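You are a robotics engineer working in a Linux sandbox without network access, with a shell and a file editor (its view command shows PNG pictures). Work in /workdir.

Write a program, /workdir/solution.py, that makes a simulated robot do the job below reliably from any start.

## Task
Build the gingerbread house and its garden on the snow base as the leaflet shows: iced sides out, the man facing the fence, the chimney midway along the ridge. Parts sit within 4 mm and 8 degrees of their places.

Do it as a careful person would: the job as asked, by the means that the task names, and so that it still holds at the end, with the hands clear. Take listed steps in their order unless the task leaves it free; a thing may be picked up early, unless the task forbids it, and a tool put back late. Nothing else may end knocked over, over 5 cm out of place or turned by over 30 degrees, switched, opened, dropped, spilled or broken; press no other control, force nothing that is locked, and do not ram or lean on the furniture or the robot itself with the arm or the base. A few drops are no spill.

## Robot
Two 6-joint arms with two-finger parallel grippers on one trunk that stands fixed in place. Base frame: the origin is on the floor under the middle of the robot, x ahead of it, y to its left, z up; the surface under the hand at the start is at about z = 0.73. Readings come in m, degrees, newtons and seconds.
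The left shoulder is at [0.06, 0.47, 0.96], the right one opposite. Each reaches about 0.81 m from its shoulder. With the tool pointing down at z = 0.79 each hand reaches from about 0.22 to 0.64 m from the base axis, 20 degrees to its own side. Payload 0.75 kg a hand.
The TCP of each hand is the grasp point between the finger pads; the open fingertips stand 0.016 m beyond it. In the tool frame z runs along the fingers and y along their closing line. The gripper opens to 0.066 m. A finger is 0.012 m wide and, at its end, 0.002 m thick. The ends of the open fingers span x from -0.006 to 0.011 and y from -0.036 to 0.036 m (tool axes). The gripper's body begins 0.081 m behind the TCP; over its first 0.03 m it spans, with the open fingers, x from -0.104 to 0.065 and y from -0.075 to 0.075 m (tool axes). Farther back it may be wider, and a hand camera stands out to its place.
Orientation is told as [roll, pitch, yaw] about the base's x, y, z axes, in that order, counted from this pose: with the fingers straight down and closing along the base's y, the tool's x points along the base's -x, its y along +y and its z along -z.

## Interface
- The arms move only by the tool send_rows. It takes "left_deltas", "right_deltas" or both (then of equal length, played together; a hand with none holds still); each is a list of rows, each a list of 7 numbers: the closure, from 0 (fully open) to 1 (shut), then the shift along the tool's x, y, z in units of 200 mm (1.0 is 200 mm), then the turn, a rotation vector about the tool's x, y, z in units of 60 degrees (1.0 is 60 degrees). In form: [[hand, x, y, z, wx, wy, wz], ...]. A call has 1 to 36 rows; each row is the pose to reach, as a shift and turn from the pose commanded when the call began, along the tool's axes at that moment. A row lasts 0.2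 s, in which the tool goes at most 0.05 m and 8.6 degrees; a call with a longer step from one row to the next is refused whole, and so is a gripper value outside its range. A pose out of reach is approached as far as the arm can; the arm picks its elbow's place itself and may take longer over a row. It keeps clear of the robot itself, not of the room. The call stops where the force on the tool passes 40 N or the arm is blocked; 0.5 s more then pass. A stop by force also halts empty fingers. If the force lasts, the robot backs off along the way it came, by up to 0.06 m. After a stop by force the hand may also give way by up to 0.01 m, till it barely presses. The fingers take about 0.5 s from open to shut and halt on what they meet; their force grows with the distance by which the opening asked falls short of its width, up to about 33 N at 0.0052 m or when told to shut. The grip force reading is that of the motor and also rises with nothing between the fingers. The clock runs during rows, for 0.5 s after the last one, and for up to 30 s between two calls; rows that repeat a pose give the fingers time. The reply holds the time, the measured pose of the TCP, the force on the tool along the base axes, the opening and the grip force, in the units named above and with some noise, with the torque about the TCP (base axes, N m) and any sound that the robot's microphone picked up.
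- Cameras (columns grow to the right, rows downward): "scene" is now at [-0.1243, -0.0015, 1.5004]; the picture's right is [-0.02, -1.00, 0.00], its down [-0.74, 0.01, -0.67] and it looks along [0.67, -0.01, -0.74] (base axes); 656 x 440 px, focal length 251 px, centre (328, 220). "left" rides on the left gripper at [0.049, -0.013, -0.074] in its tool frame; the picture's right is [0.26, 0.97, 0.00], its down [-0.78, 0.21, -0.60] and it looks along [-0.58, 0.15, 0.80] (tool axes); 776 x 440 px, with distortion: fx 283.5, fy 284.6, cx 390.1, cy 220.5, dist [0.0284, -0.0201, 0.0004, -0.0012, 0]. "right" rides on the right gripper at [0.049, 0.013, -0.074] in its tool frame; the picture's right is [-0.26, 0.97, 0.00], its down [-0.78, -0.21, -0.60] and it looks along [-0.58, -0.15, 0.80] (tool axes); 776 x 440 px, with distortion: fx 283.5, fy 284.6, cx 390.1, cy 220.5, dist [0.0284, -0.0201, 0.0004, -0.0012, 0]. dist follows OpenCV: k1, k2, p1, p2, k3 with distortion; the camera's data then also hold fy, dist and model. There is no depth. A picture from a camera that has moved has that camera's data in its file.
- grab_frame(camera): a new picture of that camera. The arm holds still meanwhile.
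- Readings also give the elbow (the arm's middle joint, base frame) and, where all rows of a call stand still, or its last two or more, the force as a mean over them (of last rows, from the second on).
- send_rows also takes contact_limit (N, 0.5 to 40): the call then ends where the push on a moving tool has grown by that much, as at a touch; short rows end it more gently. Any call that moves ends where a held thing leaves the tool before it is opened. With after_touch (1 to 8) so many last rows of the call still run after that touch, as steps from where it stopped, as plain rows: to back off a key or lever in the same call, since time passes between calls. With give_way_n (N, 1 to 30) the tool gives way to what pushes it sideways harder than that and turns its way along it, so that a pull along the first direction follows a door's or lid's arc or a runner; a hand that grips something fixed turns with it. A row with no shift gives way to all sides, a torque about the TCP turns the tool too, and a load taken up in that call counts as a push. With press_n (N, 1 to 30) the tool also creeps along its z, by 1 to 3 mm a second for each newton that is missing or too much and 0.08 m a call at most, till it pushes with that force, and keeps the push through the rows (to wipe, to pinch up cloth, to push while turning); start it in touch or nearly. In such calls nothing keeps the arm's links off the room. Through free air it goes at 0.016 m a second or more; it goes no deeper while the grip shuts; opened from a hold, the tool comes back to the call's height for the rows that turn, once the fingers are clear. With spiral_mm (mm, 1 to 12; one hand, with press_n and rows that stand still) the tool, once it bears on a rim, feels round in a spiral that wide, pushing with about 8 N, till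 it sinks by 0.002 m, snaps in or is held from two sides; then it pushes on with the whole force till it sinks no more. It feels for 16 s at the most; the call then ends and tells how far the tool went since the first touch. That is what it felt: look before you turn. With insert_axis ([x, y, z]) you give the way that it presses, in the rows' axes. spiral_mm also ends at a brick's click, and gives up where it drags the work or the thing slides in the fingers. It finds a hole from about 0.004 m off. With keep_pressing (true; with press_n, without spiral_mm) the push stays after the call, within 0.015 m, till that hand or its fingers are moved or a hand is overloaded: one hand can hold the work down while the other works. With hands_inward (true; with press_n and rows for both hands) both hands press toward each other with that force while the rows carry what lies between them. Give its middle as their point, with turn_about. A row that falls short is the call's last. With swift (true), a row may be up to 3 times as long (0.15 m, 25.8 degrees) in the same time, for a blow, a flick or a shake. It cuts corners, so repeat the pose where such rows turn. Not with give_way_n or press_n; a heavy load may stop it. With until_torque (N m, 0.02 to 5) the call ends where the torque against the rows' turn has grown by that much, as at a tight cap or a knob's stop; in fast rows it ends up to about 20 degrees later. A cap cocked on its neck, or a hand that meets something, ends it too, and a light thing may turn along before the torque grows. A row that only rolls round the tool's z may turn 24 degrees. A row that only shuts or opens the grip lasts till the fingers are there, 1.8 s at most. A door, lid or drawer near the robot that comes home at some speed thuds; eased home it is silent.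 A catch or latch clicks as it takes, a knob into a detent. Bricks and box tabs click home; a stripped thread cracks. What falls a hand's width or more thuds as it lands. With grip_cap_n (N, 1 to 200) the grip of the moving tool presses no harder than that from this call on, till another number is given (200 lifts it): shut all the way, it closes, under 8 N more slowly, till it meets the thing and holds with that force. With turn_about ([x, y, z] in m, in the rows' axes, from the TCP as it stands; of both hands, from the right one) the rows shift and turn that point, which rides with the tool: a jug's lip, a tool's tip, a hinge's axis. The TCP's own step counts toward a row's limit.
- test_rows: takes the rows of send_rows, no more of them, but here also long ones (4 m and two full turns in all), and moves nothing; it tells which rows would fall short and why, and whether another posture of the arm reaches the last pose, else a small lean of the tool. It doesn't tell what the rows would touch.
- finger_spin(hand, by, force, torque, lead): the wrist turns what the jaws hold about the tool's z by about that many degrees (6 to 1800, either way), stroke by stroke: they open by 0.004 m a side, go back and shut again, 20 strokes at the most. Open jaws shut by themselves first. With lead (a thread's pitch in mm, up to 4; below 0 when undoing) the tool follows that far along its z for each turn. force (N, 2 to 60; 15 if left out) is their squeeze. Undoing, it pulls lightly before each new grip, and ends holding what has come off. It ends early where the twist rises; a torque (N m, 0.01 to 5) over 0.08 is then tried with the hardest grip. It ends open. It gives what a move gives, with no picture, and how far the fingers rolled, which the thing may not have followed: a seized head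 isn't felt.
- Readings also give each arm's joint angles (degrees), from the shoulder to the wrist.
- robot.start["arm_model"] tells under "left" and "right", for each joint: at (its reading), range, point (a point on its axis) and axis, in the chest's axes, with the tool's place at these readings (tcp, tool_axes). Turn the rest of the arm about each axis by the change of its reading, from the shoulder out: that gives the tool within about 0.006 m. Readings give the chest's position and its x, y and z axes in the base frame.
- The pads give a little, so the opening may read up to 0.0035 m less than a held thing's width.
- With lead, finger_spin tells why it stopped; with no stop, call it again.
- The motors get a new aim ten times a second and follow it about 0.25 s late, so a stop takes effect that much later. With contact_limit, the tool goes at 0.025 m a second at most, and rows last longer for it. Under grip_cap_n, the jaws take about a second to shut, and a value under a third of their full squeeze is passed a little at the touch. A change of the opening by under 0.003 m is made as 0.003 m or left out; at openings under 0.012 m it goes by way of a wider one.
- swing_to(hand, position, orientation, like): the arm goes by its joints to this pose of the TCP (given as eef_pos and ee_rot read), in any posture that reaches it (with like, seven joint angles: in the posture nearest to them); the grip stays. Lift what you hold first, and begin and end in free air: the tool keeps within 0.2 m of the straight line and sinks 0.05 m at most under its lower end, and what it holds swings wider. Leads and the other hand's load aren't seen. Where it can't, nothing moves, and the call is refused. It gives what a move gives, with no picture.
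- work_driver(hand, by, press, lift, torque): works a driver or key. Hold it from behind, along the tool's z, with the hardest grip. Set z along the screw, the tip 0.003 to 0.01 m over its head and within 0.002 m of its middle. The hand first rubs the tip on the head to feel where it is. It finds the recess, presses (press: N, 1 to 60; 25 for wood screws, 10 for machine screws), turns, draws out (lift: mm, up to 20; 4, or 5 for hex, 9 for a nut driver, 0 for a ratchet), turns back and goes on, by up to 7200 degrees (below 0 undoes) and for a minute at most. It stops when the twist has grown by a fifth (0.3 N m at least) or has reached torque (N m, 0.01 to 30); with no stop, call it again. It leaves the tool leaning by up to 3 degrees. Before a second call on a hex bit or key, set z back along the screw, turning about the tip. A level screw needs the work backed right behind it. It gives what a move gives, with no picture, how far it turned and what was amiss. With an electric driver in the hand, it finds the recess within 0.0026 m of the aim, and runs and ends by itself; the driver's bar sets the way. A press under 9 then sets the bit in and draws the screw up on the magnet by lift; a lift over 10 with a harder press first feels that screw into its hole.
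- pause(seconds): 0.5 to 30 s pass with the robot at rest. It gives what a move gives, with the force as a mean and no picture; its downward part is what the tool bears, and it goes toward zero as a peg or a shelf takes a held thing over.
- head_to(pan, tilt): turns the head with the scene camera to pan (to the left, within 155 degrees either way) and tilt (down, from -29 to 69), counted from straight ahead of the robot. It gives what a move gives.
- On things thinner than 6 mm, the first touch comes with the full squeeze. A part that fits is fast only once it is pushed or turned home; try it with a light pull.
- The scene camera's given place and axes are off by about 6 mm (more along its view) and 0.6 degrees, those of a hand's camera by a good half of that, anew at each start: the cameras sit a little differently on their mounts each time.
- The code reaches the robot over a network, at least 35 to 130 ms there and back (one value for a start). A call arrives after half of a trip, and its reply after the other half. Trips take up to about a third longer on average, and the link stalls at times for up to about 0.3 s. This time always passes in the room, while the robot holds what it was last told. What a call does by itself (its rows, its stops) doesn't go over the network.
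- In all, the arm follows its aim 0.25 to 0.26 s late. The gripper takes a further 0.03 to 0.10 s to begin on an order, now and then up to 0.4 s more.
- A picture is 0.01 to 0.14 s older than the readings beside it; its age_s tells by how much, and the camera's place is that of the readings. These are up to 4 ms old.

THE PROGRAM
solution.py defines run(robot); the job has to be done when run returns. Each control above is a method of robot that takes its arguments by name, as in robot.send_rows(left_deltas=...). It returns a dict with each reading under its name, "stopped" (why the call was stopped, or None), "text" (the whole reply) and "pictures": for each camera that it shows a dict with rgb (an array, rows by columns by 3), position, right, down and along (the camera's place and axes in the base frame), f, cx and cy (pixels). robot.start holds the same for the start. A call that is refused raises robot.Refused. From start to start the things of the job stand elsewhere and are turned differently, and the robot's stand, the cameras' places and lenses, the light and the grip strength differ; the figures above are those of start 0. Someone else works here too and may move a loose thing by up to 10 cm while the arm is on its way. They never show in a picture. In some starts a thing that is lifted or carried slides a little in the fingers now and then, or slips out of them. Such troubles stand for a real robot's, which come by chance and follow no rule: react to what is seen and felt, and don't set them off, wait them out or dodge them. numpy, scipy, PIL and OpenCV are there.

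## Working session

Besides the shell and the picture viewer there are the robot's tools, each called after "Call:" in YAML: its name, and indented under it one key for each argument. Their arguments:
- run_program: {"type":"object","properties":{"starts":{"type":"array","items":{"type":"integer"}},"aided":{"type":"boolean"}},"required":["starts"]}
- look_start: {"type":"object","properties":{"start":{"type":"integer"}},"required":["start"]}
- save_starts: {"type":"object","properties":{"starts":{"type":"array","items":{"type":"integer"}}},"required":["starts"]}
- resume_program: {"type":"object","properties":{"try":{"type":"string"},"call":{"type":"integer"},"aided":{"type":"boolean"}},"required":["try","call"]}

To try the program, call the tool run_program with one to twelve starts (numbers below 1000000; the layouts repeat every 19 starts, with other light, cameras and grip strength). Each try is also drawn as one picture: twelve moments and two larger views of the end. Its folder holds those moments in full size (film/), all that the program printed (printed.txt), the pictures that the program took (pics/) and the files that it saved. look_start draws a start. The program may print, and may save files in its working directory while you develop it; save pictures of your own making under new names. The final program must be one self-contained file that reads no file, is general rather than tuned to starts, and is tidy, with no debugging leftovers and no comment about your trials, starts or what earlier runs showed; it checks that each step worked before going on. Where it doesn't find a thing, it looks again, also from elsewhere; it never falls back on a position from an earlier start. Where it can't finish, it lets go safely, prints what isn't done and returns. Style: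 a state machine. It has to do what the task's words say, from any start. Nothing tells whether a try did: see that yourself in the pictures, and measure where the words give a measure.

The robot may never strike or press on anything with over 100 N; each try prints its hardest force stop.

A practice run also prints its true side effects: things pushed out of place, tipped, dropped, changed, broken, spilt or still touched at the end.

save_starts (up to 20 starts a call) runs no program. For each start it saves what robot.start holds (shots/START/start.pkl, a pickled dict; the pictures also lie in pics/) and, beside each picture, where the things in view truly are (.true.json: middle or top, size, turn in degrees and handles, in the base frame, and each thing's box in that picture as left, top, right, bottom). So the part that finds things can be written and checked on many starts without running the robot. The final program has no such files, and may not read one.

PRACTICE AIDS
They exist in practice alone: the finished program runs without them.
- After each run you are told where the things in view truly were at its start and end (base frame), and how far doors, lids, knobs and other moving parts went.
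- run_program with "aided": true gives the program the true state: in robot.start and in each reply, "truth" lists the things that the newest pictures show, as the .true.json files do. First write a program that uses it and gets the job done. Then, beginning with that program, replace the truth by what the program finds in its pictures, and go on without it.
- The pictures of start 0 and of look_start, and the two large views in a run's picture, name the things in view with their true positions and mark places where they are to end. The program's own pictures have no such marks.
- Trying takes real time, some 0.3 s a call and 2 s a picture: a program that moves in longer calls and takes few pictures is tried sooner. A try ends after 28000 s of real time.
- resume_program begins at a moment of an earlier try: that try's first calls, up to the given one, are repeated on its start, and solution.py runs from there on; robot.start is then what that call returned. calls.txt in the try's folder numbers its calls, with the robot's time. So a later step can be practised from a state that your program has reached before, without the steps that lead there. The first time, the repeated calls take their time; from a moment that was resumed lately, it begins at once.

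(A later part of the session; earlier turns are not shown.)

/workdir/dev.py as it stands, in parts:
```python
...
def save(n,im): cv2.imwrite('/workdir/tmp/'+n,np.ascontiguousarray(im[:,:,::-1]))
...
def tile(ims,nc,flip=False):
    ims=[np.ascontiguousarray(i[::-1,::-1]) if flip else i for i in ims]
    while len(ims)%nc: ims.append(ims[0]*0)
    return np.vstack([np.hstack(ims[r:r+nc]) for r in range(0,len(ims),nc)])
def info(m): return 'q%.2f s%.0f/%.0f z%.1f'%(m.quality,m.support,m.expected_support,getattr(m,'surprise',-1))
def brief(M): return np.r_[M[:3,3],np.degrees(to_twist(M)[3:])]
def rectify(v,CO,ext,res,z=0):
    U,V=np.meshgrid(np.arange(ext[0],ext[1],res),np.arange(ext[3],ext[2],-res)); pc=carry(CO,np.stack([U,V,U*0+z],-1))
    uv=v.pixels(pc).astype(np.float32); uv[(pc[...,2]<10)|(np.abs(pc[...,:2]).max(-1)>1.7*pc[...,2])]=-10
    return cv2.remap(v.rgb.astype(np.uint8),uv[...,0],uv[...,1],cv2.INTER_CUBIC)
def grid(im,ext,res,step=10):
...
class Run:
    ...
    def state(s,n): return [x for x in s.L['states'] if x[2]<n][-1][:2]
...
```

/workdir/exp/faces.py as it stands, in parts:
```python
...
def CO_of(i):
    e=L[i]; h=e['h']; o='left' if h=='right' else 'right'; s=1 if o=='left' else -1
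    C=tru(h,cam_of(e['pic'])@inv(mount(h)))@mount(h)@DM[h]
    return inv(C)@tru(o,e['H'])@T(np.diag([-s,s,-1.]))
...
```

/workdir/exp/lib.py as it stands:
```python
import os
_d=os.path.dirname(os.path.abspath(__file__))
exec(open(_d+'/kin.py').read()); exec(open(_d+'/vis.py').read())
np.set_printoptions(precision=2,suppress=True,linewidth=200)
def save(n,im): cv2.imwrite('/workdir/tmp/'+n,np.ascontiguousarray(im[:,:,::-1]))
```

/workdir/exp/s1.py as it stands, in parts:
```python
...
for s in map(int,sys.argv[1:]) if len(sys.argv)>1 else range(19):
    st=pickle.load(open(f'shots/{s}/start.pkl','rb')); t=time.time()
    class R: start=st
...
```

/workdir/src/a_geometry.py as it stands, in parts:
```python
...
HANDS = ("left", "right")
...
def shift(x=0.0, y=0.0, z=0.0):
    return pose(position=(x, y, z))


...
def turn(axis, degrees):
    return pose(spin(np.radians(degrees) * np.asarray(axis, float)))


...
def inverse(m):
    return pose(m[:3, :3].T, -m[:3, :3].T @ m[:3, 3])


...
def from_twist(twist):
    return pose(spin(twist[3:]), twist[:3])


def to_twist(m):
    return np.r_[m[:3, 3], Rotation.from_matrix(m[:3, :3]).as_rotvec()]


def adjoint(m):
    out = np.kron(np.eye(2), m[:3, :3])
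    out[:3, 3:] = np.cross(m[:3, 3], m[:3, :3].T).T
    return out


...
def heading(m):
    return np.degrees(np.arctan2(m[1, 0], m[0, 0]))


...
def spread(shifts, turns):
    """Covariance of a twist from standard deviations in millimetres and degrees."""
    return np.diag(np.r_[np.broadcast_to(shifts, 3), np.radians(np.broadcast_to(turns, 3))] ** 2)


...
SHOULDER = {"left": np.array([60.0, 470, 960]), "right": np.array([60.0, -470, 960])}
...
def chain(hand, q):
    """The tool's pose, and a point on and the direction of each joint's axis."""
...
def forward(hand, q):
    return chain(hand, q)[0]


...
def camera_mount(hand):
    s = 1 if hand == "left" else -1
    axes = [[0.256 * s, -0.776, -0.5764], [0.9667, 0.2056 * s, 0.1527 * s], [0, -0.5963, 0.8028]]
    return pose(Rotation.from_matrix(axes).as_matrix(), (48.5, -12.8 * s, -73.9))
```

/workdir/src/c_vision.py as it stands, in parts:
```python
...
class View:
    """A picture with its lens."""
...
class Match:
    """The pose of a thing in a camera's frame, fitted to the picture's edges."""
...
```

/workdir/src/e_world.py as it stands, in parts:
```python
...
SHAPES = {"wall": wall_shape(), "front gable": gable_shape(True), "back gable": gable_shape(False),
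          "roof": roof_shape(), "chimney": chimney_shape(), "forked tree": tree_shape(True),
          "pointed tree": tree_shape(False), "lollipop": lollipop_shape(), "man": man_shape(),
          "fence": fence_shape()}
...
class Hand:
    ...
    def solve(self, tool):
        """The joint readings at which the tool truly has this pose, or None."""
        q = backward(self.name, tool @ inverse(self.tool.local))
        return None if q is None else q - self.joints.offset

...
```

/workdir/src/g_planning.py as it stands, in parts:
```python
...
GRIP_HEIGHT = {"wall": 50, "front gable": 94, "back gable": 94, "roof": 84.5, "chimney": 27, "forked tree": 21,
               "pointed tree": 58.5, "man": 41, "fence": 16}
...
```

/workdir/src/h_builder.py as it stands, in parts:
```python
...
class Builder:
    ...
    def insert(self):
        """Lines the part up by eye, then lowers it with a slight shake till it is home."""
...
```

```bash
cd /workdir && cat > exp/k2.py <<'EOF'
import sys; sys.path.insert(0,'.')
from dev import *
from scipy.optimize import least_squares
D=pickle.load(open('tmp/k1.pkl','rb'))
for name,rows in D.items():
    print(name,len(rows),{(h,n):sum(1 for r in rows if r['h']==h and r['name']==n) for h in HANDS for n in ('base','plate rack','garden rack')})
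rows=D[list(D)[0]]
for r in rows[:60]:
    if r['name']=='base': print(r['n'],r['h'],r['state'],np.degrees(r['q']).round(0),brief(r['guess']).round(1),r['truth'] and (r['truth'].get('middle') or r['truth'].get('top'), r['truth'].get('turn')))
print(rows[1]['truth'])
EOF
python3 exp/k2.py | cut -c1-220 | head -60
```

```text
012_start2 74 {('left', 'base'): 33, ('left', 'plate rack'): 12, ('left', 'garden rack'): 0, ('right', 'base'): 19, ('right', 'plate rack'): 0, ('right', 'garden rack'): 10}
012_start5 89 {('left', 'base'): 29, ('left', 'plate rack'): 11, ('left', 'garden rack'): 0, ('right', 'base'): 38, ('right', 'plate rack'): 0, ('right', 'garden rack'): 11}
012_start7 72 {('left', 'base'): 37, ('left', 'plate rack'): 11, ('left', 'garden rack'): 0, ('right', 'base'): 13, ('right', 'plate rack'): 0, ('right', 'garden rack'): 11}
012_start18 77 {('left', 'base'): 32, ('left', 'plate rack'): 10, ('left', 'garden rack'): 0, ('right', 'base'): 24, ('right', 'plate rack'): 0, ('right', 'garden rack'): 11}
012_start8 42 {('left', 'base'): 27, ('left', 'plate rack'): 9, ('left', 'garden rack'): 0, ('right', 'base'): 5, ('right', 'plate rack'): 0, ('right', 'garden rack'): 1}
012_start4 25 {('left', 'base'): 13, ('left', 'plate rack'): 6, ('left', 'garden rack'): 0, ('right', 'base'): 5, ('right', 'plate rack'): 0, ('right', 'garden rack'): 1}
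7 left ('survey', None) [-52.  48.  44.   4.  87. -35.] [ 441.9  -11.8  753.4   -0.1    0.  -117.3] (None, None)
9 left ('survey', None) [-52.  52.  45.   5.  83.  34.] [ 442.3  -12.1  753.3   -0.1    0.1 -117.4] (None, None)
14 right ('survey', None) [ 50.  48.  46.   1.  88. -32.] [ 452.8   -4.5  754.4   -0.1    0.  -116.5] (None, None)
16 right ('survey', None) [50. 50. 48.  1. 83. 38.] [ 453.    -4.3  754.3   -0.1    0.1 -116.5] (None, None)
19 left ('slide_base', 'left wall') [ -43.   47.   64.    5.   69. -106.] [ 453.2   -4.5  754.    -0.1    0.  -116.5] (None, None)
21 left ('slide_base', 'left wall') [ -43.   50.   64.    5.   65. -106.] [ 452.9   -4.7  753.9   -0.1   -0.1 -116.5] (None, None)
25 right ('slide_base', 'left wall') [ 50.  31.  96.   8.  40. -15.] [ 451.9   -5.2  753.3    0.2    0.1 -116.6] (None, None)
27 right ('slide_base', 'left wall') [ 50.  35.  96.   7.  35. -15.] [ 452.1   -4.6  753.1    0.4    0.3 -116.6] (None, None)
32 left ('slide_base', 'left wall') [ -39.   27.  106.    6.   47. -128.] [426.8 103.1 753.    0.3   0.1 -91.4] (None, None)
33 right ('slide_base', 'left wall') [ 52.  46.  70.  13.  52. -41.] [427.2 102.5 752.9   0.4   0.2 -91.5] (None, None)
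46 left ('bring', 'left wall') [-41.  41.  69.   6.  71. -39.] [426.3 102.6 752.8   0.3   0.2 -91.4] (None, None)
48 left ('insert', 'left wall') [-40.  41.  70.   5.  69. -38.] [426.2 102.7 752.7   0.3   0.2 -91.4] (None, None)
52 left ('insert', 'left wall') [-40.  43.  71.   5.  67. -38.] [426.5 102.7 752.8   0.3   0.2 -91.4] (None, None)
55 left ('inspect', 'left wall') [-40.  41.  70.   5.  71. -38.] [426.5 102.7 752.8   0.3   0.2 -91.4] (None, None)
68 left ('bring', 'right wall') [-49.  51.  50.   8.  75. -47.] [427.2 102.4 752.8   0.2   0.2 -91.5] (None, None)
70 left ('insert', 'right wall') [-49.  52.  51.   8.  74. -47.] [426.8 102.1 752.7   0.3   0.2 -91.5] (None, None)
75 left ('insert', 'right wall') [-49.  53.  52.   9.  72. -48.] [427.2 102.2 752.6   0.4   0.2 -91.6] (None, None)
78 left ('inspect', 'right wall') [-49.  50.  51.   9.  75. -48.] [427.1 102.3 752.5   0.3   0.2 -91.6] (None, None)
91 left ('bring', 'back gable') [-37.  42.  55.  -9.  74.  59.] [427.2 102.3 752.4   0.2   0.1 -91.5] (None, None)
93 left ('insert', 'back gable') [-37.  42.  57.  -9.  73.  59.] [427.1 102.4 752.3   0.1   0.2 -91.5] (None, None)
98 left ('insert', 'back gable') [-37.  42.  57.  -9.  73.  59.] [427.1 102.3 752.4   0.1   0.2 -91.6] (None, None)
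103 left ('insert', 'back gable') [-35.  40.  63. -15.  67.  64.] [427.2 102.5 752.5   0.1   0.1 -91.5] (None, None)
107 left ('insert', 'back gable') [-35.  41.  67. -16.  61.  65.] [427.  102.7 752.6   0.1   0.1 -91.5] (None, None)
110 left ('inspect', 'back gable') [-34.  37.  68. -15.  64.  65.] [427.  102.5 752.4   0.1   0.1 -91.5] (None, None)
125 left ('bring', 'front gable') [-45.  29.  76.  -2.  66.  50.] [426.8 102.3 752.6   0.1   0.1 -91.5] (None, None)
127 left ('insert', 'front gable') [-45.  31.  76.  -2.  67.  50.] [427.  102.2 752.8   0.1   0.3 -91.5] (None, None)
132 left ('insert', 'front gable') [-44.  30.  76.  -3.  67.  51.] [427.  102.4 752.7   0.1   0.2 -91.5] (None, None)
137 left ('insert', 'front gable') [-44.  33.  79.  -3.  61.  51.] [426.8 102.4 752.7  -0.1   0.1 -91.4] (None, None)
139 left ('insert', 'front gable') [-44.  31.  77.  -3.  66.  51.] [426.9 102.3 752.6  -0.    0.2 -91.5] (None, None)
144 left ('insert', 'front gable') [-44.  33.  80.  -4.  60.  52.] [427.1 102.3 752.7  -0.    0.2 -91.5] (None, None)
146 left ('insert', 'front gable') [-44.  31.  76.  -4.  66.  51.] [426.9 102.2 752.6  -0.    0.2 -91.4] (None, None)
150 left ('insert', 'front gable') [-44.  33.  80.  -4.  60.  52.] [427.  102.1 752.6  -0.    0.2 -91.4] (None, None)
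152 left ('insert', 'front gable') [-44.  30.  77.  -3.  65.  50.] [427.3 102.2 752.5  -0.1   0.3 -91.5] (None, None)
156 left ('insert', 'front gable') [-44.  30.  78.  -4.  64.  51.] [427.1 102.2 752.3  -0.1   0.1 -91.5] (None, None)
161 left ('insert', 'front gable') [-44.  32.  81.  -5.  59.  52.] [427.2 102.2 752.5  -0.1   0.1 -91.5] (None, None)
164 left ('inspect', 'front gable') [-43.  29.  80.  -4.  63.  52.] [426.9 102.1 752.5  -0.    0.1 -91.5] (None, None)
247 left ('slide_base', 'chimney') [-43.  21. 116. -15.  36.  65.] [427.8 102.3 752.5   0.1   0.3 -91.5] (None, None)
262 left ('slide_base', 'chimney') [-66.  44.  74.  14.  50. -34.] [439.4  -2.8 753.2  -0.1  -0.  -43.8] (None, None)
298 right ('bring', 'left forked tree half') [ 65.  65.  27.  -8.  93. 112.] [439.6  -1.8 753.1  -0.2  -0.2 -43.9] (None, None)
300 right ('insert', 'left forked tree half') [ 64.  62.  34.  -8.  87. 111.] [439.6  -1.9 753.1  -0.2  -0.2 -43.9] (None, None)
305 right ('insert', 'left forked tree half') [ 64.  62.  34.  -7.  87. 111.] [439.7  -2.  753.2  -0.2  -0.2 -43.9] (None, None)
310 right ('insert', 'left forked tree half') [ 64.  63.  36.  -8.  84. 112.] [439.9  -2.  753.3  -0.3  -0.2 -44. ] (None, None)
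313 right ('inspect', 'left forked tree half') [ 65.  62.  31.  -8.  91. 112.] [439.9  -1.9 753.3  -0.3  -0.2 -44. ] (None, None)
{'name': 'snow base', 'centre': [0.449, -0.002, 0.746], 'size': [0.276, 0.224, 0.016], 'yaw': -117.0, 'tilt': 0, 'foot_top_z': [0.738, 0.754]}
```

```bash
cd /workdir && cat > exp/k2.py <<'EOF'
import sys; sys.path.insert(0,'.')
from dev import *
from scipy.optimize import least_squares
D=pickle.load(open('tmp/k1.pkl','rb'))
def grav(h,q):
    tool,points,axes=chain(h,q)
    # masses: upper arm, forearm, hand
    cs=[(points[1]+points[2])/2,(points[2]+points[3])/2,points[3]+tool[:3,2]*70]; ms=[0.9,0.7,0.8]; first=[1,2,5]
    t=np.zeros(6)
    for c,m,f in zip(cs,ms,first):
        for j in range(f+1): t[j]+=np.cross((c-points[j])/1000,-Z*9.8*m)@axes[j]
    return t
def fit(rows,h,mode):
    rows=[r for r in rows if r['h']==h]
    keys={}; last=None; seg=0
    for r in rows:
        if r['name']=='base':
            t=r['truth']
            if t is None: k=None
            else:
                p=np.r_[np.array(t['centre'][:2])*1000,t['yaw']]
                if last is None or np.abs(p-last).max()>0.5: seg+=1
                last=p; k=('base',seg); keys.setdefault(k,p)
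        else:
            k=(r['name'],0); keys.setdefault(k,np.r_[r['guess'][:2,3],heading(r['guess'])])
        r['k']=k
    rows=[r for r in rows if r['k']]
    ks=list(keys)
    def unpack(x): return x[:6],x[6:12],x[12:18],x[18:24],x[24:30],x[30:36],x[36:].reshape(-1,3)
    def res(x,raw=False):
        off,cam,g,b,root,sc,P=unpack(x); out=[]; raws=[]
        for r in rows:
            i=ks.index(r['k']); p=keys[r['k']]+P[i]
            W=shift(p[0],p[1],754 if r['name']=='base' else 752)@turn(Z,p[2])
            q=r['q']+np.radians(off+g*grav(h,r['q'])+b*r['way']+sc*(r['q']-[0,0.7,1.2,0,1.2,0]))
            S=shift(*SHOULDER[h])
            C=S@from_twist(np.r_[root[:3],np.radians(root[3:])])@inverse(S)@forward(h,q)@camera_mount(h)@from_twist(np.r_[cam[:3],np.radians(cam[3:])])
            # error expressed at the tool
            T=C@inverse(camera_mount(h)); Tm=W@inverse(r['place'])@inverse(camera_mount(h))
            e=to_twist(inverse(T)@Tm)
            A=adjoint(camera_mount(h)@r['place']); cov=A@r['cov']@A.T*4+spread(0.4,0.1)
            out.append(np.linalg.solve(np.linalg.cholesky(cov),e)); raws.append(np.r_[T[:3,:3]@e[:3],np.degrees(T[:3,:3]@e[3:])])
        if raw: return np.array(raws)
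        pri=[off/3,cam/[3,3,5,.4,.4,.4],g/(0.5 if 'g' in mode else 1e-4),b/(0.3 if 'b' in mode else 1e-4),root/(np.array([4,4,4,.5,.5,.5]) if 'r' in mode else 1e-4),sc/(1.0 if 's' in mode else 1e-4),(P/[[.4,.4,.4] if k[0]=='base' else [30,30,5] for k in ks]).ravel()]
        return np.r_[np.ravel(out),np.concatenate(pri)]
    s=least_squares(res,np.zeros(36+3*len(ks)),loss='soft_l1',f_scale=2,max_nfev=12)
    off,cam,g,b,root,sc,P=unpack(s.x); e=res(s.x,True)
    print(h[0],'%-4s'%mode,'n',len(rows),'cost %.0f'%s.cost,'rms',e.std(0).round(2),'off',off.round(1),*(['g',g.round(2)] if 'g' in mode else []),*(['b',b.round(2)] if 'b' in mode else []),*(['r',root.round(1)] if 'r' in mode else []),*(['s',sc.round(1)] if 's' in mode else []))
for name in sys.argv[1].split(','):
    print(name)
    for h in HANDS:
        for mode in sys.argv[2].split(','): fit(D['012_start'+name],h,mode)
EOF
time python3 exp/k2.py 2,5 -,g,b,r,s 2>&1 | cut -c1-230
```

```text
2
l -    n 45 cost 140 rms [0.9  0.56 0.51 0.18 0.16 0.11] off [ 1.7 -0.5  0.9 -5.1 -0.6  0.9]
l g    n 45 cost 95 rms [0.76 0.57 0.43 0.18 0.19 0.1 ] off [ 1.8 -1.6  0.9 -5.1 -0.2  0.7] g [-0.    0.09 -0.03  0.91  0.31  0.  ]
l b    n 45 cost 117 rms [0.7  0.51 0.47 0.19 0.16 0.1 ] off [ 1.8 -0.5  0.5 -5.1 -0.3  0.7] b [ 0.    0.01 -0.01 -0.    0.02  0.01]
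l r    n 45 cost 60 rms [0.5  0.52 0.34 0.2  0.15 0.11] off [ 1.8  0.2 -0.4 -5.2 -0.1  0.6] r [-1.5  5.6  0.3 -0.1 -0.2 -0.3]
l s    n 45 cost 194 rms [1.23 0.82 0.51 0.18 0.23 0.14] off [ 1.1 -0.7  1.5 -5.1 -1.1  0.9] s [-0.9  0.2  0.  -0.4  0.6  0.1]
r -    n 29 cost 99 rms [0.68 0.82 0.37 0.53 0.41 0.13] off [ 0.7 -0.   0.4 -1.2 -1.5 -2.7]
r g    n 29 cost 98 rms [0.69 0.84 0.38 0.52 0.41 0.13] off [ 0.7 -0.2  0.6 -1.2 -1.4 -2.7] g [-0.    0.01 -0.09  0.49  0.3   0.  ]
r b    n 29 cost 101 rms [0.71 0.79 0.37 0.53 0.41 0.13] off [ 0.7 -0.1  0.4 -1.2 -1.4 -2.7] b [-0.    0.01 -0.    0.01 -0.01  0.  ]
r r    n 29 cost 114 rms [0.67 1.15 0.43 0.58 0.4  0.14] off [ 0.3 -0.7  0.6 -1.3 -1.5 -2.5] r [-1.6  0.4  0.3 -0.4  0.4  0.2]
r s    n 29 cost 178 rms [1.   1.73 0.49 0.49 0.39 0.16] off [ 0.3 -0.3  0.6 -1.1 -1.3 -2. ] s [ 0.4  0.4  0.4 -0.2 -0.4  0.1]
5
l -    n 40 cost 173 rms [0.88 0.85 0.9  0.32 0.56 0.08] off [ 0.1  0.4 -0.5  1.5  1.9 -2.3]
l g    n 40 cost 1215 rms [3.11 2.18 1.52 0.42 0.73 0.49] off [ 0.4  0.1  0.1  0.5  0.6 -0.4] g [ 0.   -0.01  0.12 -0.03 -0.01 -0.  ]
l b    n 40 cost 188 rms [1.11 0.85 0.85 0.31 0.57 0.08] off [ 0.   0.5 -0.6  1.5  2.  -2.9] b [ 0.   -0.02  0.    0.01 -0.02 -0.02]
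l r    n 40 cost 108 rms [0.81 0.78 0.67 0.29 0.51 0.08] off [-0.2 -0.5 -0.1  1.4  1.9 -2.3] r [ 4.6 -2.2  0.6  0.5  0.4 -0. ]
l s    n 40 cost 152 rms [0.86 0.89 0.83 0.33 0.59 0.09] off [-0.2  0.9 -1.1  1.5  2.  -2.4] s [-0.2 -0.   0.3  0.2  0.3 -0.1]
r -    n 49 cost 3156 rms [3.09 2.63 0.83 0.37 0.62 0.44] off [ 1.6 -0.8 -0.4  0.4 -0.5 -1. ]
r g    n 49 cost 961 rms [1.82 2.33 1.15 0.32 0.29 0.11] off [ 0.8 -2.9 -0.3  1.2 -4.  -2.1] g [ 0.    0.04  1.15  0.15  0.22 -0.  ]
r b    n 49 cost 2635 rms [2.84 2.73 0.81 0.35 0.64 0.46] off [ 1.3 -0.8 -0.3  0.3 -0.5 -1.1] b [-0.25  0.01 -0.07  0.06 -0.02 -0.11]
r r    n 49 cost 2479 rms [2.52 2.54 0.99 0.35 0.68 0.44] off [ 0.6 -0.4 -0.3  0.1 -0.7 -1.1] r [-0.1 -0.1 -0.   0.4 -0.2  0.6]
r s    n 49 cost 2783 rms [2.85 2.59 0.67 0.31 0.64 0.74] off [ 1.  -0.8 -0.4  0.2 -0.6 -1.2] s [ 0.3  0.3 -0.2  0.  -0.1 -0.3]
real	5m56.916s
user	6m16.236s
sys	0m0.048s
```

```bash
cd /workdir && cat > exp/h1.py <<'EOF'
import sys; sys.path.insert(0,'.')
from dev import *
for s in (2,4,5,7,8,18):
    R=Run('012_start%d'%s)
    print(s,[(i+1,R.state(i+1),[l[:40] for l in c[2]['text'].split('\n') if 'heard' in l]) for i,c in enumerate(R.calls) if 'heard' in c[2].get('text','')])
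    F=[(np.linalg.norm(c[2][h+'_contact_force']).round(0),i+1,R.state(i+1)) for i,c in enumerate(R.calls) for h in HANDS if h+'_contact_force' in c[2] and i>0]
    print('   ',sorted(F)[::-1][:4])
print(R.calls[50][2]['text'][:1500])
EOF
python3 exp/h1.py | cut -c1-700; tail -5 runs/012_start5/printed.txt | cut -c1-600; tail -3 runs/012_start5/calls.txt | cut -c1-300
```

```text
2 [(398, ('finish', 'left lollipop'), ['heard: thud'])]
    [(np.float64(15.0), 378, ('insert', 'right pointed tree half')), (np.float64(15.0), 260, ('slide_base', 'chimney')), (np.float64(15.0), 149, ('insert', 'front gable')), (np.float64(14.0), 30, ('slide_base', 'left wall'))]
4 []
    [(np.float64(15.0), 30, ('slide_base', 'left wall')), (np.float64(13.0), 29, ('slide_base', 'left wall')), (np.float64(11.0), 24, ('slide_base', 'left wall')), (np.float64(10.0), 85, ('grip', 'back gable'))]
5 []
    [(np.float64(19.0), 202, ('slide_base', 'chimney')), (np.float64(16.0), 24, ('slide_base', 'left wall')), (np.float64(15.0), 196, ('slide_base', 'chimney')), (np.float64(15.0), 193, ('slide_base', 'chimney'))]
7 []
    [(np.float64(20.0), 362, ('insert', 'right pointed tree half')), (np.float64(20.0), 355, ('insert', 'right pointed tree half')), (np.float64(17.0), 338, ('insert', 'right pointed tree half')), (np.float64(16.0), 218, ('slide_base', 'chimney'))]
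8 [(204, ('bring', 'right roof panel'), ['heard: thud'])]
    [(np.float64(14.0), 122, ('insert', 'back gable')), (np.float64(12.0), 30, ('slide_base', 'left wall')), (np.float64(11.0), 189, ('insert', 'left roof panel')), (np.float64(11.0), 184, ('insert', 'left roof panel'))]
18 [(259, ('release', 'chimney'), ['heard: thud'])]
    [(np.float64(18.0), 30, ('slide_base', 'left wall')), (np.float64(17.0), 222, ('slide_base', 'chimney')), (np.float64(14.0), 314, ('insert', 'right forked tree half')), (np.float64(14.0), 229, ('slide_base', 'chimney'))]
taken
not done: right lollipop
not done: man
not done: left fence
not done: right fence
SUMMARY ['left lollipop', 'right lollipop', 'man', 'left fence', 'right fence'] calls 378 t 579.4 real 1031
376 574.1 s send_rows
377 575.1 s send_rows
378 579.4 s send_rows
```

View /workdir/runs/012_start5/film.png

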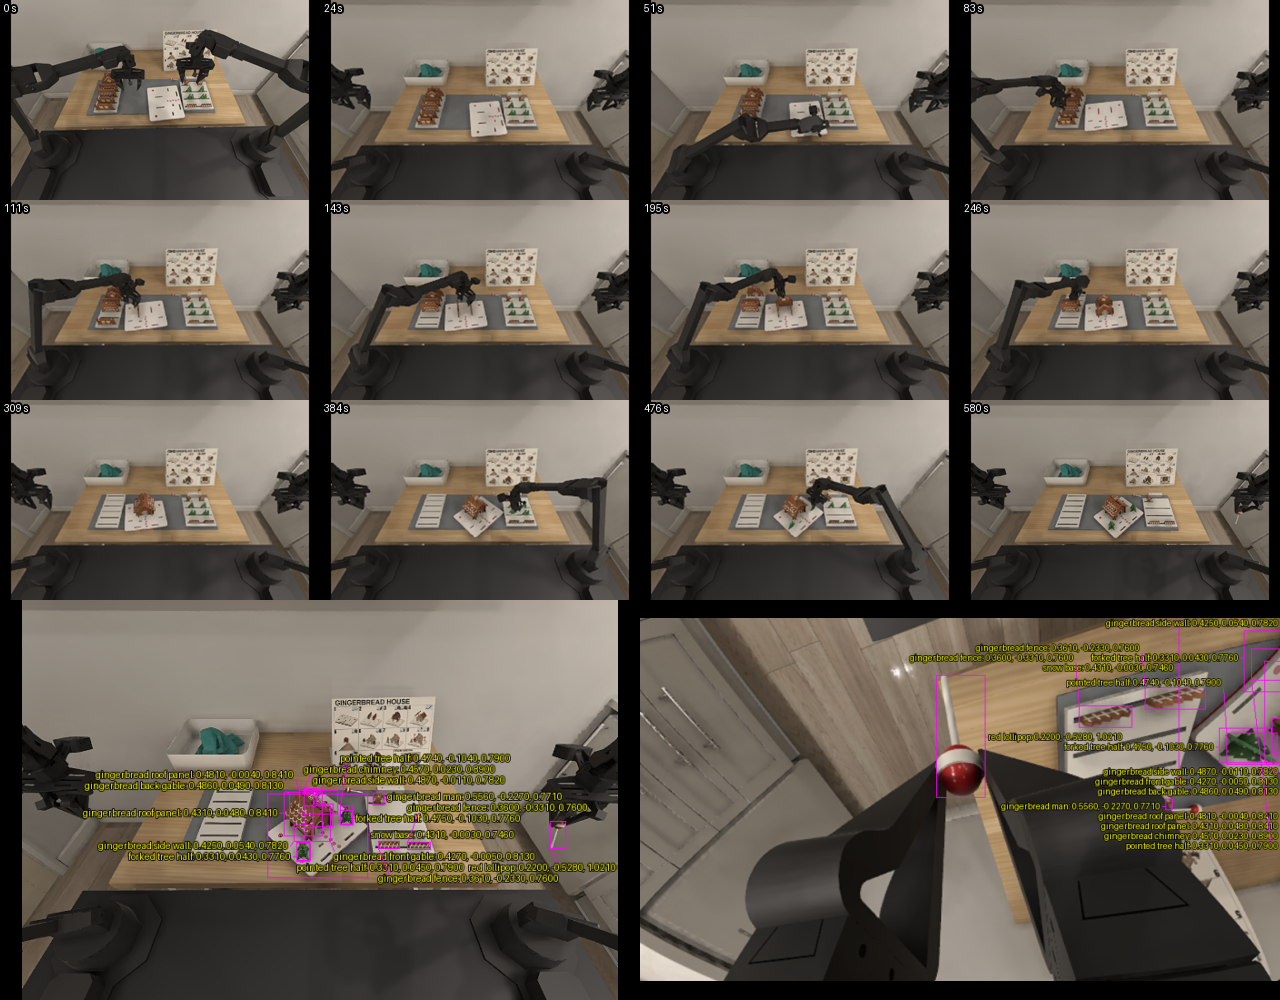

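```bash
cd /workdir && cat exp/faces.py | cut -c1-260; cat exp/v3.py | cut -c1-260 | head -40; ls tmp | head -80
```

```text
import sys; sys.path.insert(0,'exp')
from lib import *
OFF={'left':np.radians([0.13,0.36,-0.21,0.19,0.27,0.44]),'right':np.radians([-0.25,-2.03,2.84,2.26,-2.95,-0.26])}
def dT(x): return T(Rot.from_rotvec(x[3:]).as_matrix(),x[:3])
def mount(h):
    s=1 if h=='left' else -1
    R=np.array([[0.256*s,-0.776,-0.5764],[0.9667,0.2056*s,0.1527*s],[0,-0.5963,0.8028]])
    return T(Rot.from_matrix(R).as_matrix(),[0.0485,-0.0128*s,-0.0739])
DM={'left':dT(np.r_[-.4e-3,-1.9e-3,-6.3e-3,0,0,0]),'right':dT(np.r_[-.2e-3,-5.8e-3,6.1e-3,-.007,0,0])}
L=pickle.load(open('runs/007_start14/log.pkl','rb'))
def tru(h,M): return fk(h,ik(h,M)+OFF[h])
def CO_of(i):
    e=L[i]; h=e['h']; o='left' if h=='right' else 'right'; s=1 if o=='left' else -1
    C=tru(h,cam_of(e['pic'])@inv(mount(h)))@mount(h)@DM[h]
    return inv(C)@tru(o,e['H'])@T(np.diag([-s,s,-1.]))
if __name__=='__main__':
    ext=(-.075,.075,-.125,.03)
    ims=[grid(rectify(L[i]['pic'],CO_of(i),ext,0.0002,'xz',-0.003),ext,0.0002) for i in (4,12,17,22)]
    save('m1.png',np.vstack([np.hstack(ims[:2]),np.hstack(ims[2:])]))
    ext=(-.045,.045,-.07,.02)
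    ims=[grid(rectify(L[i]['pic'],CO_of(i),ext,0.00015,'xz',-0.003 if i<45 else -0.012),ext,0.00015) for i in (26,33,37,41,45,45)]
    save('m2.png',np.vstack([np.hstack(ims[:3]),np.hstack(ims[3:])]))
import sys; sys.path.insert(0,'.')
from dev import *
C=pickle.load(open('tmp/cams.pkl','rb'))
W=World(); W.mat.local=shift(484.5,32,738)
ims=[]
for pi,ci in ((14,13),(14,14),(14,19),(10,18),(13,13),(9,18),(7,14),(7,15),(6,19),(6,20)):
    h,k,pic,M=C[ci]; v=View(pic); p=W.parts[pi]; W.scene.local=M
    m=Match(v,inverse(M)@p.world(),spread(1.5,1),p.pieces,W.surroundings(W.scene,p)[:-6],W.rng)
    ext=(-32,32,-4,78); res=0.2; sl=p.pieces[0]
    im=grid(rectify(v,m.place,ext,res,sl.high),ext,res)
    cv2.polylines(im,[np.rint(np.c_[sl.corners[:,0]-ext[0],ext[3]-sl.corners[:,1]]/res).astype(np.int32)],True,(255,0,255),1)
    ims.append(im); print(p.name,info(m))
save('a.png',tile(ims,5))
COs.pkl
a.png
all.png
b.png
cams.pkl
e0.png
e1.png
e10.png
e11.png
e12.png
e13.png
e14.png
e15.png
e16.png
e17.png
e18.png
e19.png
e2.png
e3.png
e4.png
e5.png
e6.png
e7.png
e8.png
e9.png
k1.pkl
log.pkl
m.png
m1.png
m2.png
```

```bash
cd /workdir && cat > exp/v4.py <<'EOF'
import sys; sys.path.insert(0,'.'); sys.path.insert(0,'exp')
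import faces
from dev import *
L=faces.L
names={4:'wall',12:'roof',17:'back gable',22:'front gable',26:'fence',33:'forked tree',37:'pointed tree',41:'man',45:'chimney'}
ims=[]
sel=[int(t) for t in sys.argv[1].split(',')]; res=float(sys.argv[2]); ext=[float(t) for t in sys.argv[3].split(',')]
for i in sel:
    v=View(L[i]['pic']); CO=faces.CO_of(i); CO[:3,3]*=1000; k=names[i]
    best=None
    for h in (GRIP_HEIGHT[k]+16-8,GRIP_HEIGHT[k]+16+4,GRIP_HEIGHT[k]+16-20):
      for fl in (0,180):
        g=CO@turn(X,90)@turn(Y,fl)@shift(y=-h+16)
        m=Match(v,g,spread((8,8,8),4),SHAPES[k],[],np.random.default_rng(0))
        if best is None or m.merit>best.merit: best=m
    m=Match(v,best.place,spread(2,3),SHAPES[k],[],np.random.default_rng(0))
    sl=SHAPES[k][0]; front=inverse(m.place)[2,3]>0
    im=rectify(v,m.place,ext,res,sl.high if front else sl.low); im=(255*(im/255.)**0.7).astype(np.uint8); im=grid(im,ext,res)
    for pts,_,mark in sl.lines:
        for p in pts: cv2.circle(im,(int((p[0]-ext[0])/res*8),int((ext[3]-p[1])/res*8)),8,(255,0,255),-1,cv2.LINE_AA,3)
    ims.append(im); print(k,info(m),inverse(m.place)[:3,3])
save('a.png',tile(ims,int(sys.argv[4])))
EOF
python3 exp/v4.py 26,33,37,41,45 0.15 -36,36,-14,76 3
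```

```text
fence q0.75 s93/120 z0.0 [ 14.05  -1.35 142.99]
forked tree q0.61 s47/77 z0.4 [ 21.42  23.22 142.86]
pointed tree q0.71 s66/93 z0.2 [  -8.93   47.08 -140.33]
man q0.63 s33/56 z0.9 [  -9.66   41.85 -141.72]
chimney q0.41 s30/80 z0.8 [ -18.55   11.27 -144.08]
```

View /workdir/tmp/a.png

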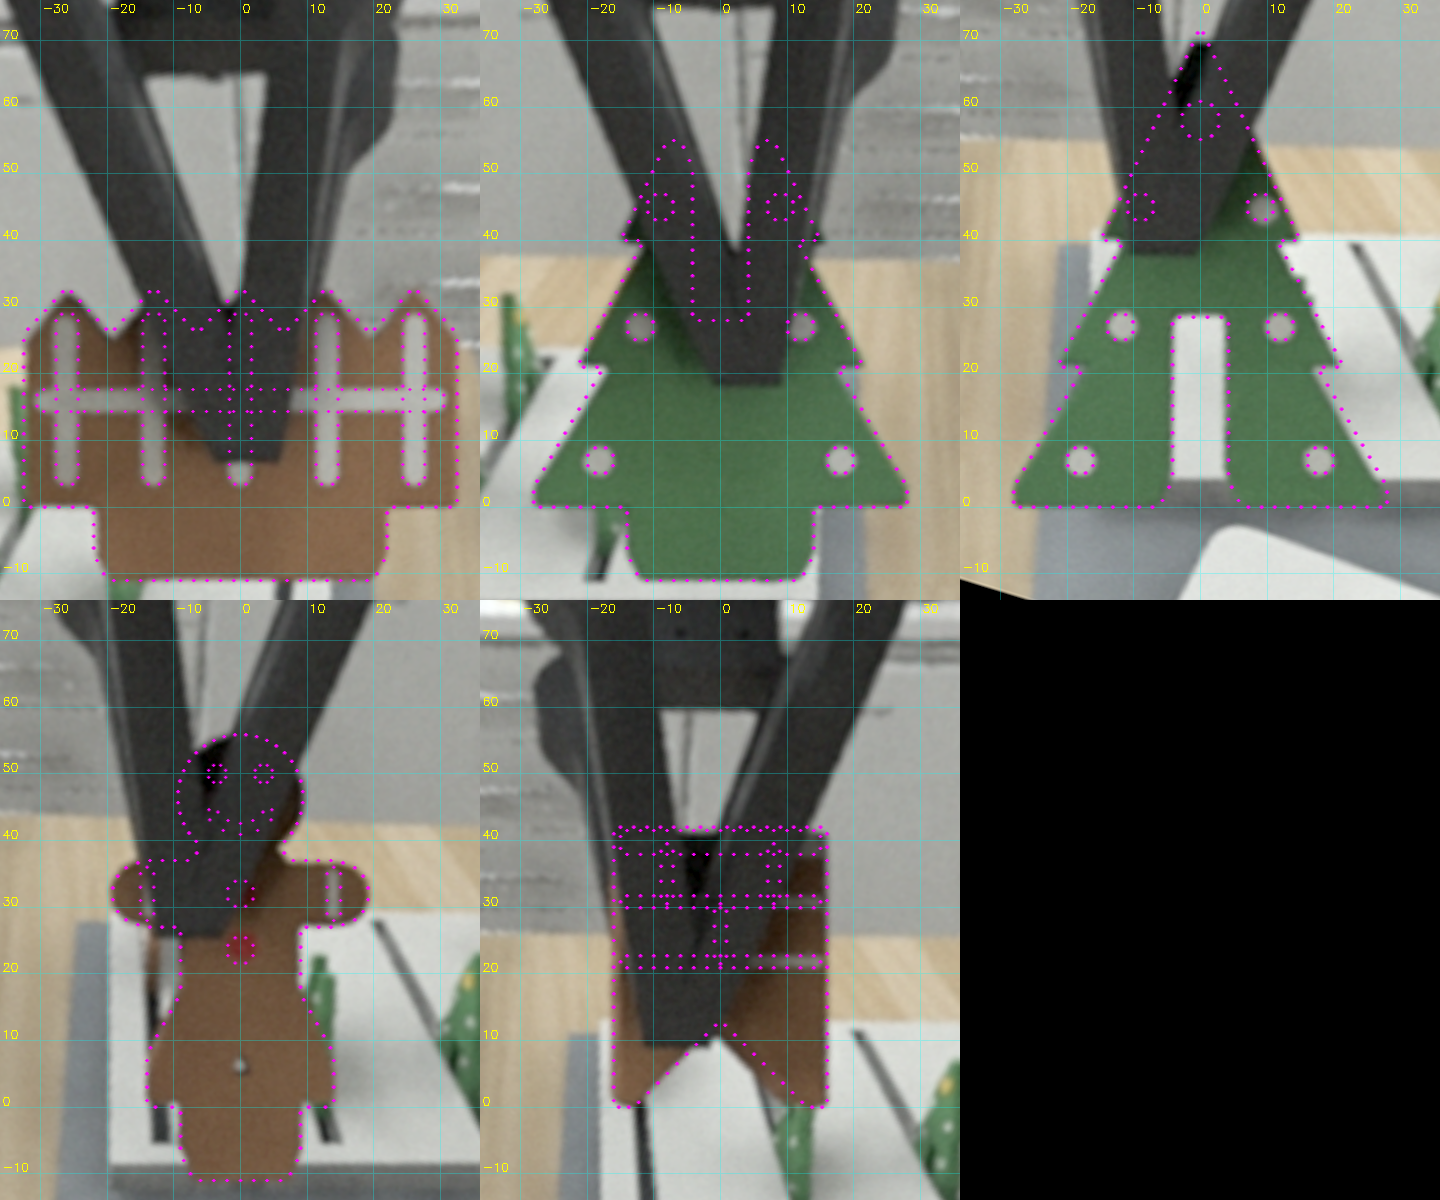

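```bash
cd /workdir && python3 exp/v4.py 4,12,17,22 0.22 -68,68,-14,122 2
```

```text
wall q0.91 s192/212 z0.0 [ -8.31  33.92 149.05]
roof q0.57 s196/343 z0.0 [ -9.13  63.54 148.31]
back gable q0.77 s125/162 z0.0 [ -8.96  80.43 151.12]
front gable q0.69 s142/206 z0.0 [ -6.83  76.73 151.62]
```

View /workdir/tmp/a.png

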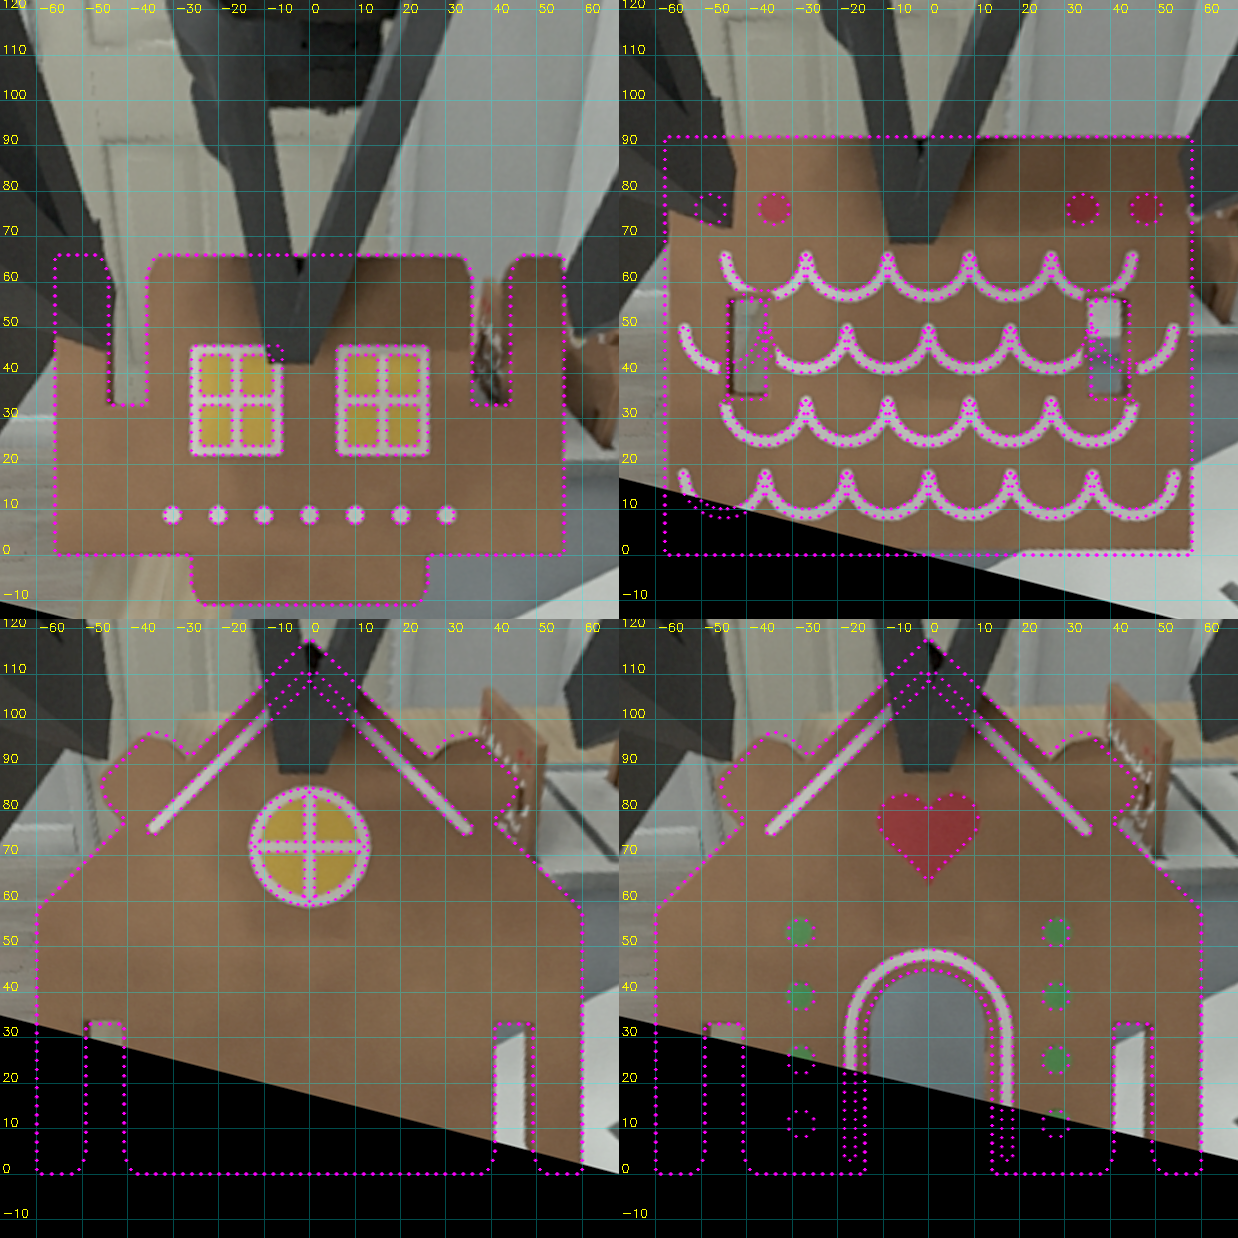

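```bash
cd /workdir && python3 - <<'EOF'
import json,glob
for s in range(19):
    f=glob.glob(f'shots/{s}/**/*scene*.true.json',recursive=True)[0]; T=json.load(open(f))
    T=T if isinstance(T,list) else T.get('things',T)
    print(s,[(t['centre'],t['size'],t['yaw'],t['tilt'],t['foot_top_z']) for t in T if 'lolli' in t['name']],[t['centre'] for t in T if t['name'].endswith('man')])
EOF
grep -n -A12 "APPROACH \[left lolli" runs/012_start2/printed.txt runs/012_start5/printed.txt | cut -c1-150 | cut -d- -f3-
```

```text
0 [([0.603, -0.312, 0.754], [0.023, 0.022, 0.069], -153.0, 65, [0.73, 0.778])] [[0.562, -0.223, 0.771]]
1 [([0.689, -0.209, 0.741], [0.023, 0.022, 0.069], 91.0, 90, [0.73, 0.752])] [[0.612, -0.223, 0.771]]
2 [([0.629, -0.315, 0.772], [0.023, 0.022, 0.069], -90.0, 0, [0.738, 0.807])] [[0.562, -0.223, 0.771]]
3 [([0.679, -0.323, 0.772], [0.023, 0.022, 0.069], -90.0, 0, [0.738, 0.807])] [[0.612, -0.231, 0.771]]
4 [([0.679, -0.315, 0.772], [0.023, 0.022, 0.069], -90.0, 0, [0.738, 0.807])] [[0.612, -0.223, 0.771]]
5 [([0.629, -0.315, 0.772], [0.023, 0.022, 0.069], -90.0, 0, [0.738, 0.807])] [[0.562, -0.223, 0.771]]
6 [([0.629, -0.315, 0.772], [0.023, 0.022, 0.069], -90.0, 0, [0.738, 0.807])] [[0.562, -0.223, 0.771]]
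7 [([0.529, -0.315, 0.772], [0.023, 0.022, 0.069], -90.0, 0, [0.738, 0.807])] [[0.462, -0.223, 0.771]]
8 [([0.629, -0.315, 0.772], [0.023, 0.022, 0.069], -90.0, 0, [0.738, 0.807])] [[0.562, -0.223, 0.771]]
9 [([0.649, -0.316, 0.759], [0.023, 0.022, 0.069], 101.0, 34, [0.722, 0.796])] [[0.562, -0.223, 0.771]]
10 [([0.629, -0.315, 0.772], [0.023, 0.022, 0.069], -90.0, 0, [0.738, 0.807])] [[0.562, -0.223, 0.771]]
11 [([0.644, -0.148, 0.741], [0.023, 0.022, 0.069], -108.0, 90, [0.725, 0.756])] [[0.562, -0.223, 0.771]]
12 [([0.629, -0.315, 0.772], [0.023, 0.022, 0.069], -90.0, 0, [0.738, 0.807])] [[0.562, -0.223, 0.771]]
13 [([0.594, -0.324, 0.772], [0.023, 0.022, 0.069], 41.0, 0, [0.738, 0.807])] [[0.512, -0.223, 0.771]]
14 [([0.629, -0.25, 0.772], [0.023, 0.022, 0.069], -90.0, 0, [0.738, 0.807])] [[0.562, -0.223, 0.771]]
15 [([0.514, -0.342, 0.749], [0.023, 0.022, 0.069], 13.0, 90, [0.738, 0.76])] [[0.462, -0.223, 0.771]]
16 [([0.649, -0.311, 0.759], [0.023, 0.022, 0.069], 86.0, 34, [0.722, 0.796])] [[0.563, -0.223, 0.771]]
17 [([0.593, -0.341, 0.741], [0.023, 0.022, 0.069], 118.0, 90, [0.73, 0.752])] [[0.512, -0.223, 0.771]]
18 [([0.629, -0.315, 0.772], [0.023, 0.022, 0.069], -90.0, 0, [0.738, 0.807])] [[0.562, -0.223, 0.771]]
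runs/012_start2/printed.txt:510:APPROACH [left lollipop] call 390 t=579 real=1103
      #392 block ok q0.82 s27/30 z3.6 [-1.2  2.   2.9  0.1 -0.4  0.1]
      #392 lollipop ok q0.85 s15/18 z5.1 [-0.1 -1.3 -4.2 -0.2  0.1  0. ]
      #394 block ok q0.82 s42/49 z4.6 [ 0.4 -0.8  2.1 -0.2 -0.2 -0.1]
      #394 lollipop ok q0.82 s19/23 z1.4 [ 0.3  0.7 -0.4  0.4  0.4  0. ]
GRIP [left lollipop] call 394 t=584 real=1108
FINISH [left lollipop] call 397 t=588 real=1112
   STOP 398 stopped in row 6 (right hand): the arm was blocked; the commanded pose is now the measured one
   TEXT 398 ['heard: thud']
blocked: stopped in row 6 (right hand): the arm was blocked; the commanded pose is now the measured one
FINISH [left lollipop] call 398 t=590 real=1119
not done: left lollipop
not done: right lollipop

runs/012_start5/printed.txt:456:APPROACH [left lollipop] call 370 t=565 real=1013
      #372 block ok q0.67 s39/55 z5.8 [-2.1  0.3  5.1  0.5 -0.6  0.1]
      #372 lollipop ok q0.80 s12/18 z2.1 [ 0.6 -0.3 -6.1 -2.4  1.3 -0.3]
      #374 block ok q0.67 s46/69 z3.4 [ 0.1 -0.2  1.6 -0.1 -0.1 -0. ]
      #374 lollipop ok q0.75 s16/22 z2.3 [ 1.6  1.1  0.1  1.6 -1.8 -0.4]
GRIP [left lollipop] call 374 t=571 real=1019
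FINISH [left lollipop] call 377 t=575 real=1023
not done: left lollipop
not done: right lollipop
not done: man
not done: left fence
not done: right fence
SUMMARY ['left lollipop', 'right lollipop', 'man', 'left fence', 'right fence'] calls 378 t 579.4 real 1031
```

```bash
cd /workdir && cat > exp/v5.py <<'EOF'
import sys; sys.path.insert(0,'.')
from dev import *
ims=[]
for s in range(19):
    S=pickle.load(open(f'shots/{s}/start.pkl','rb')); v=View(S['pictures']['right']); dx={1:50,3:50,4:50,13:-50,17:-50,7:-100,15:-100}.get(s,0)
    v2=View(S['pictures']['scene'])
    W=shift(630+dx,-260,750)@turn(Z,-90)
    a=rectify(v,inverse(v.stated)@W,(-140,140,-110,110),0.9)
    a=(255*(a/255.)**0.8).astype(np.uint8); cv2.putText(a,str(s),(3,16),0,0.6,(255,255,0),2); ims.append(a)
save('a.png',tile(ims,5))
EOF
python3 exp/v5.py
```

```text
(no output)
```

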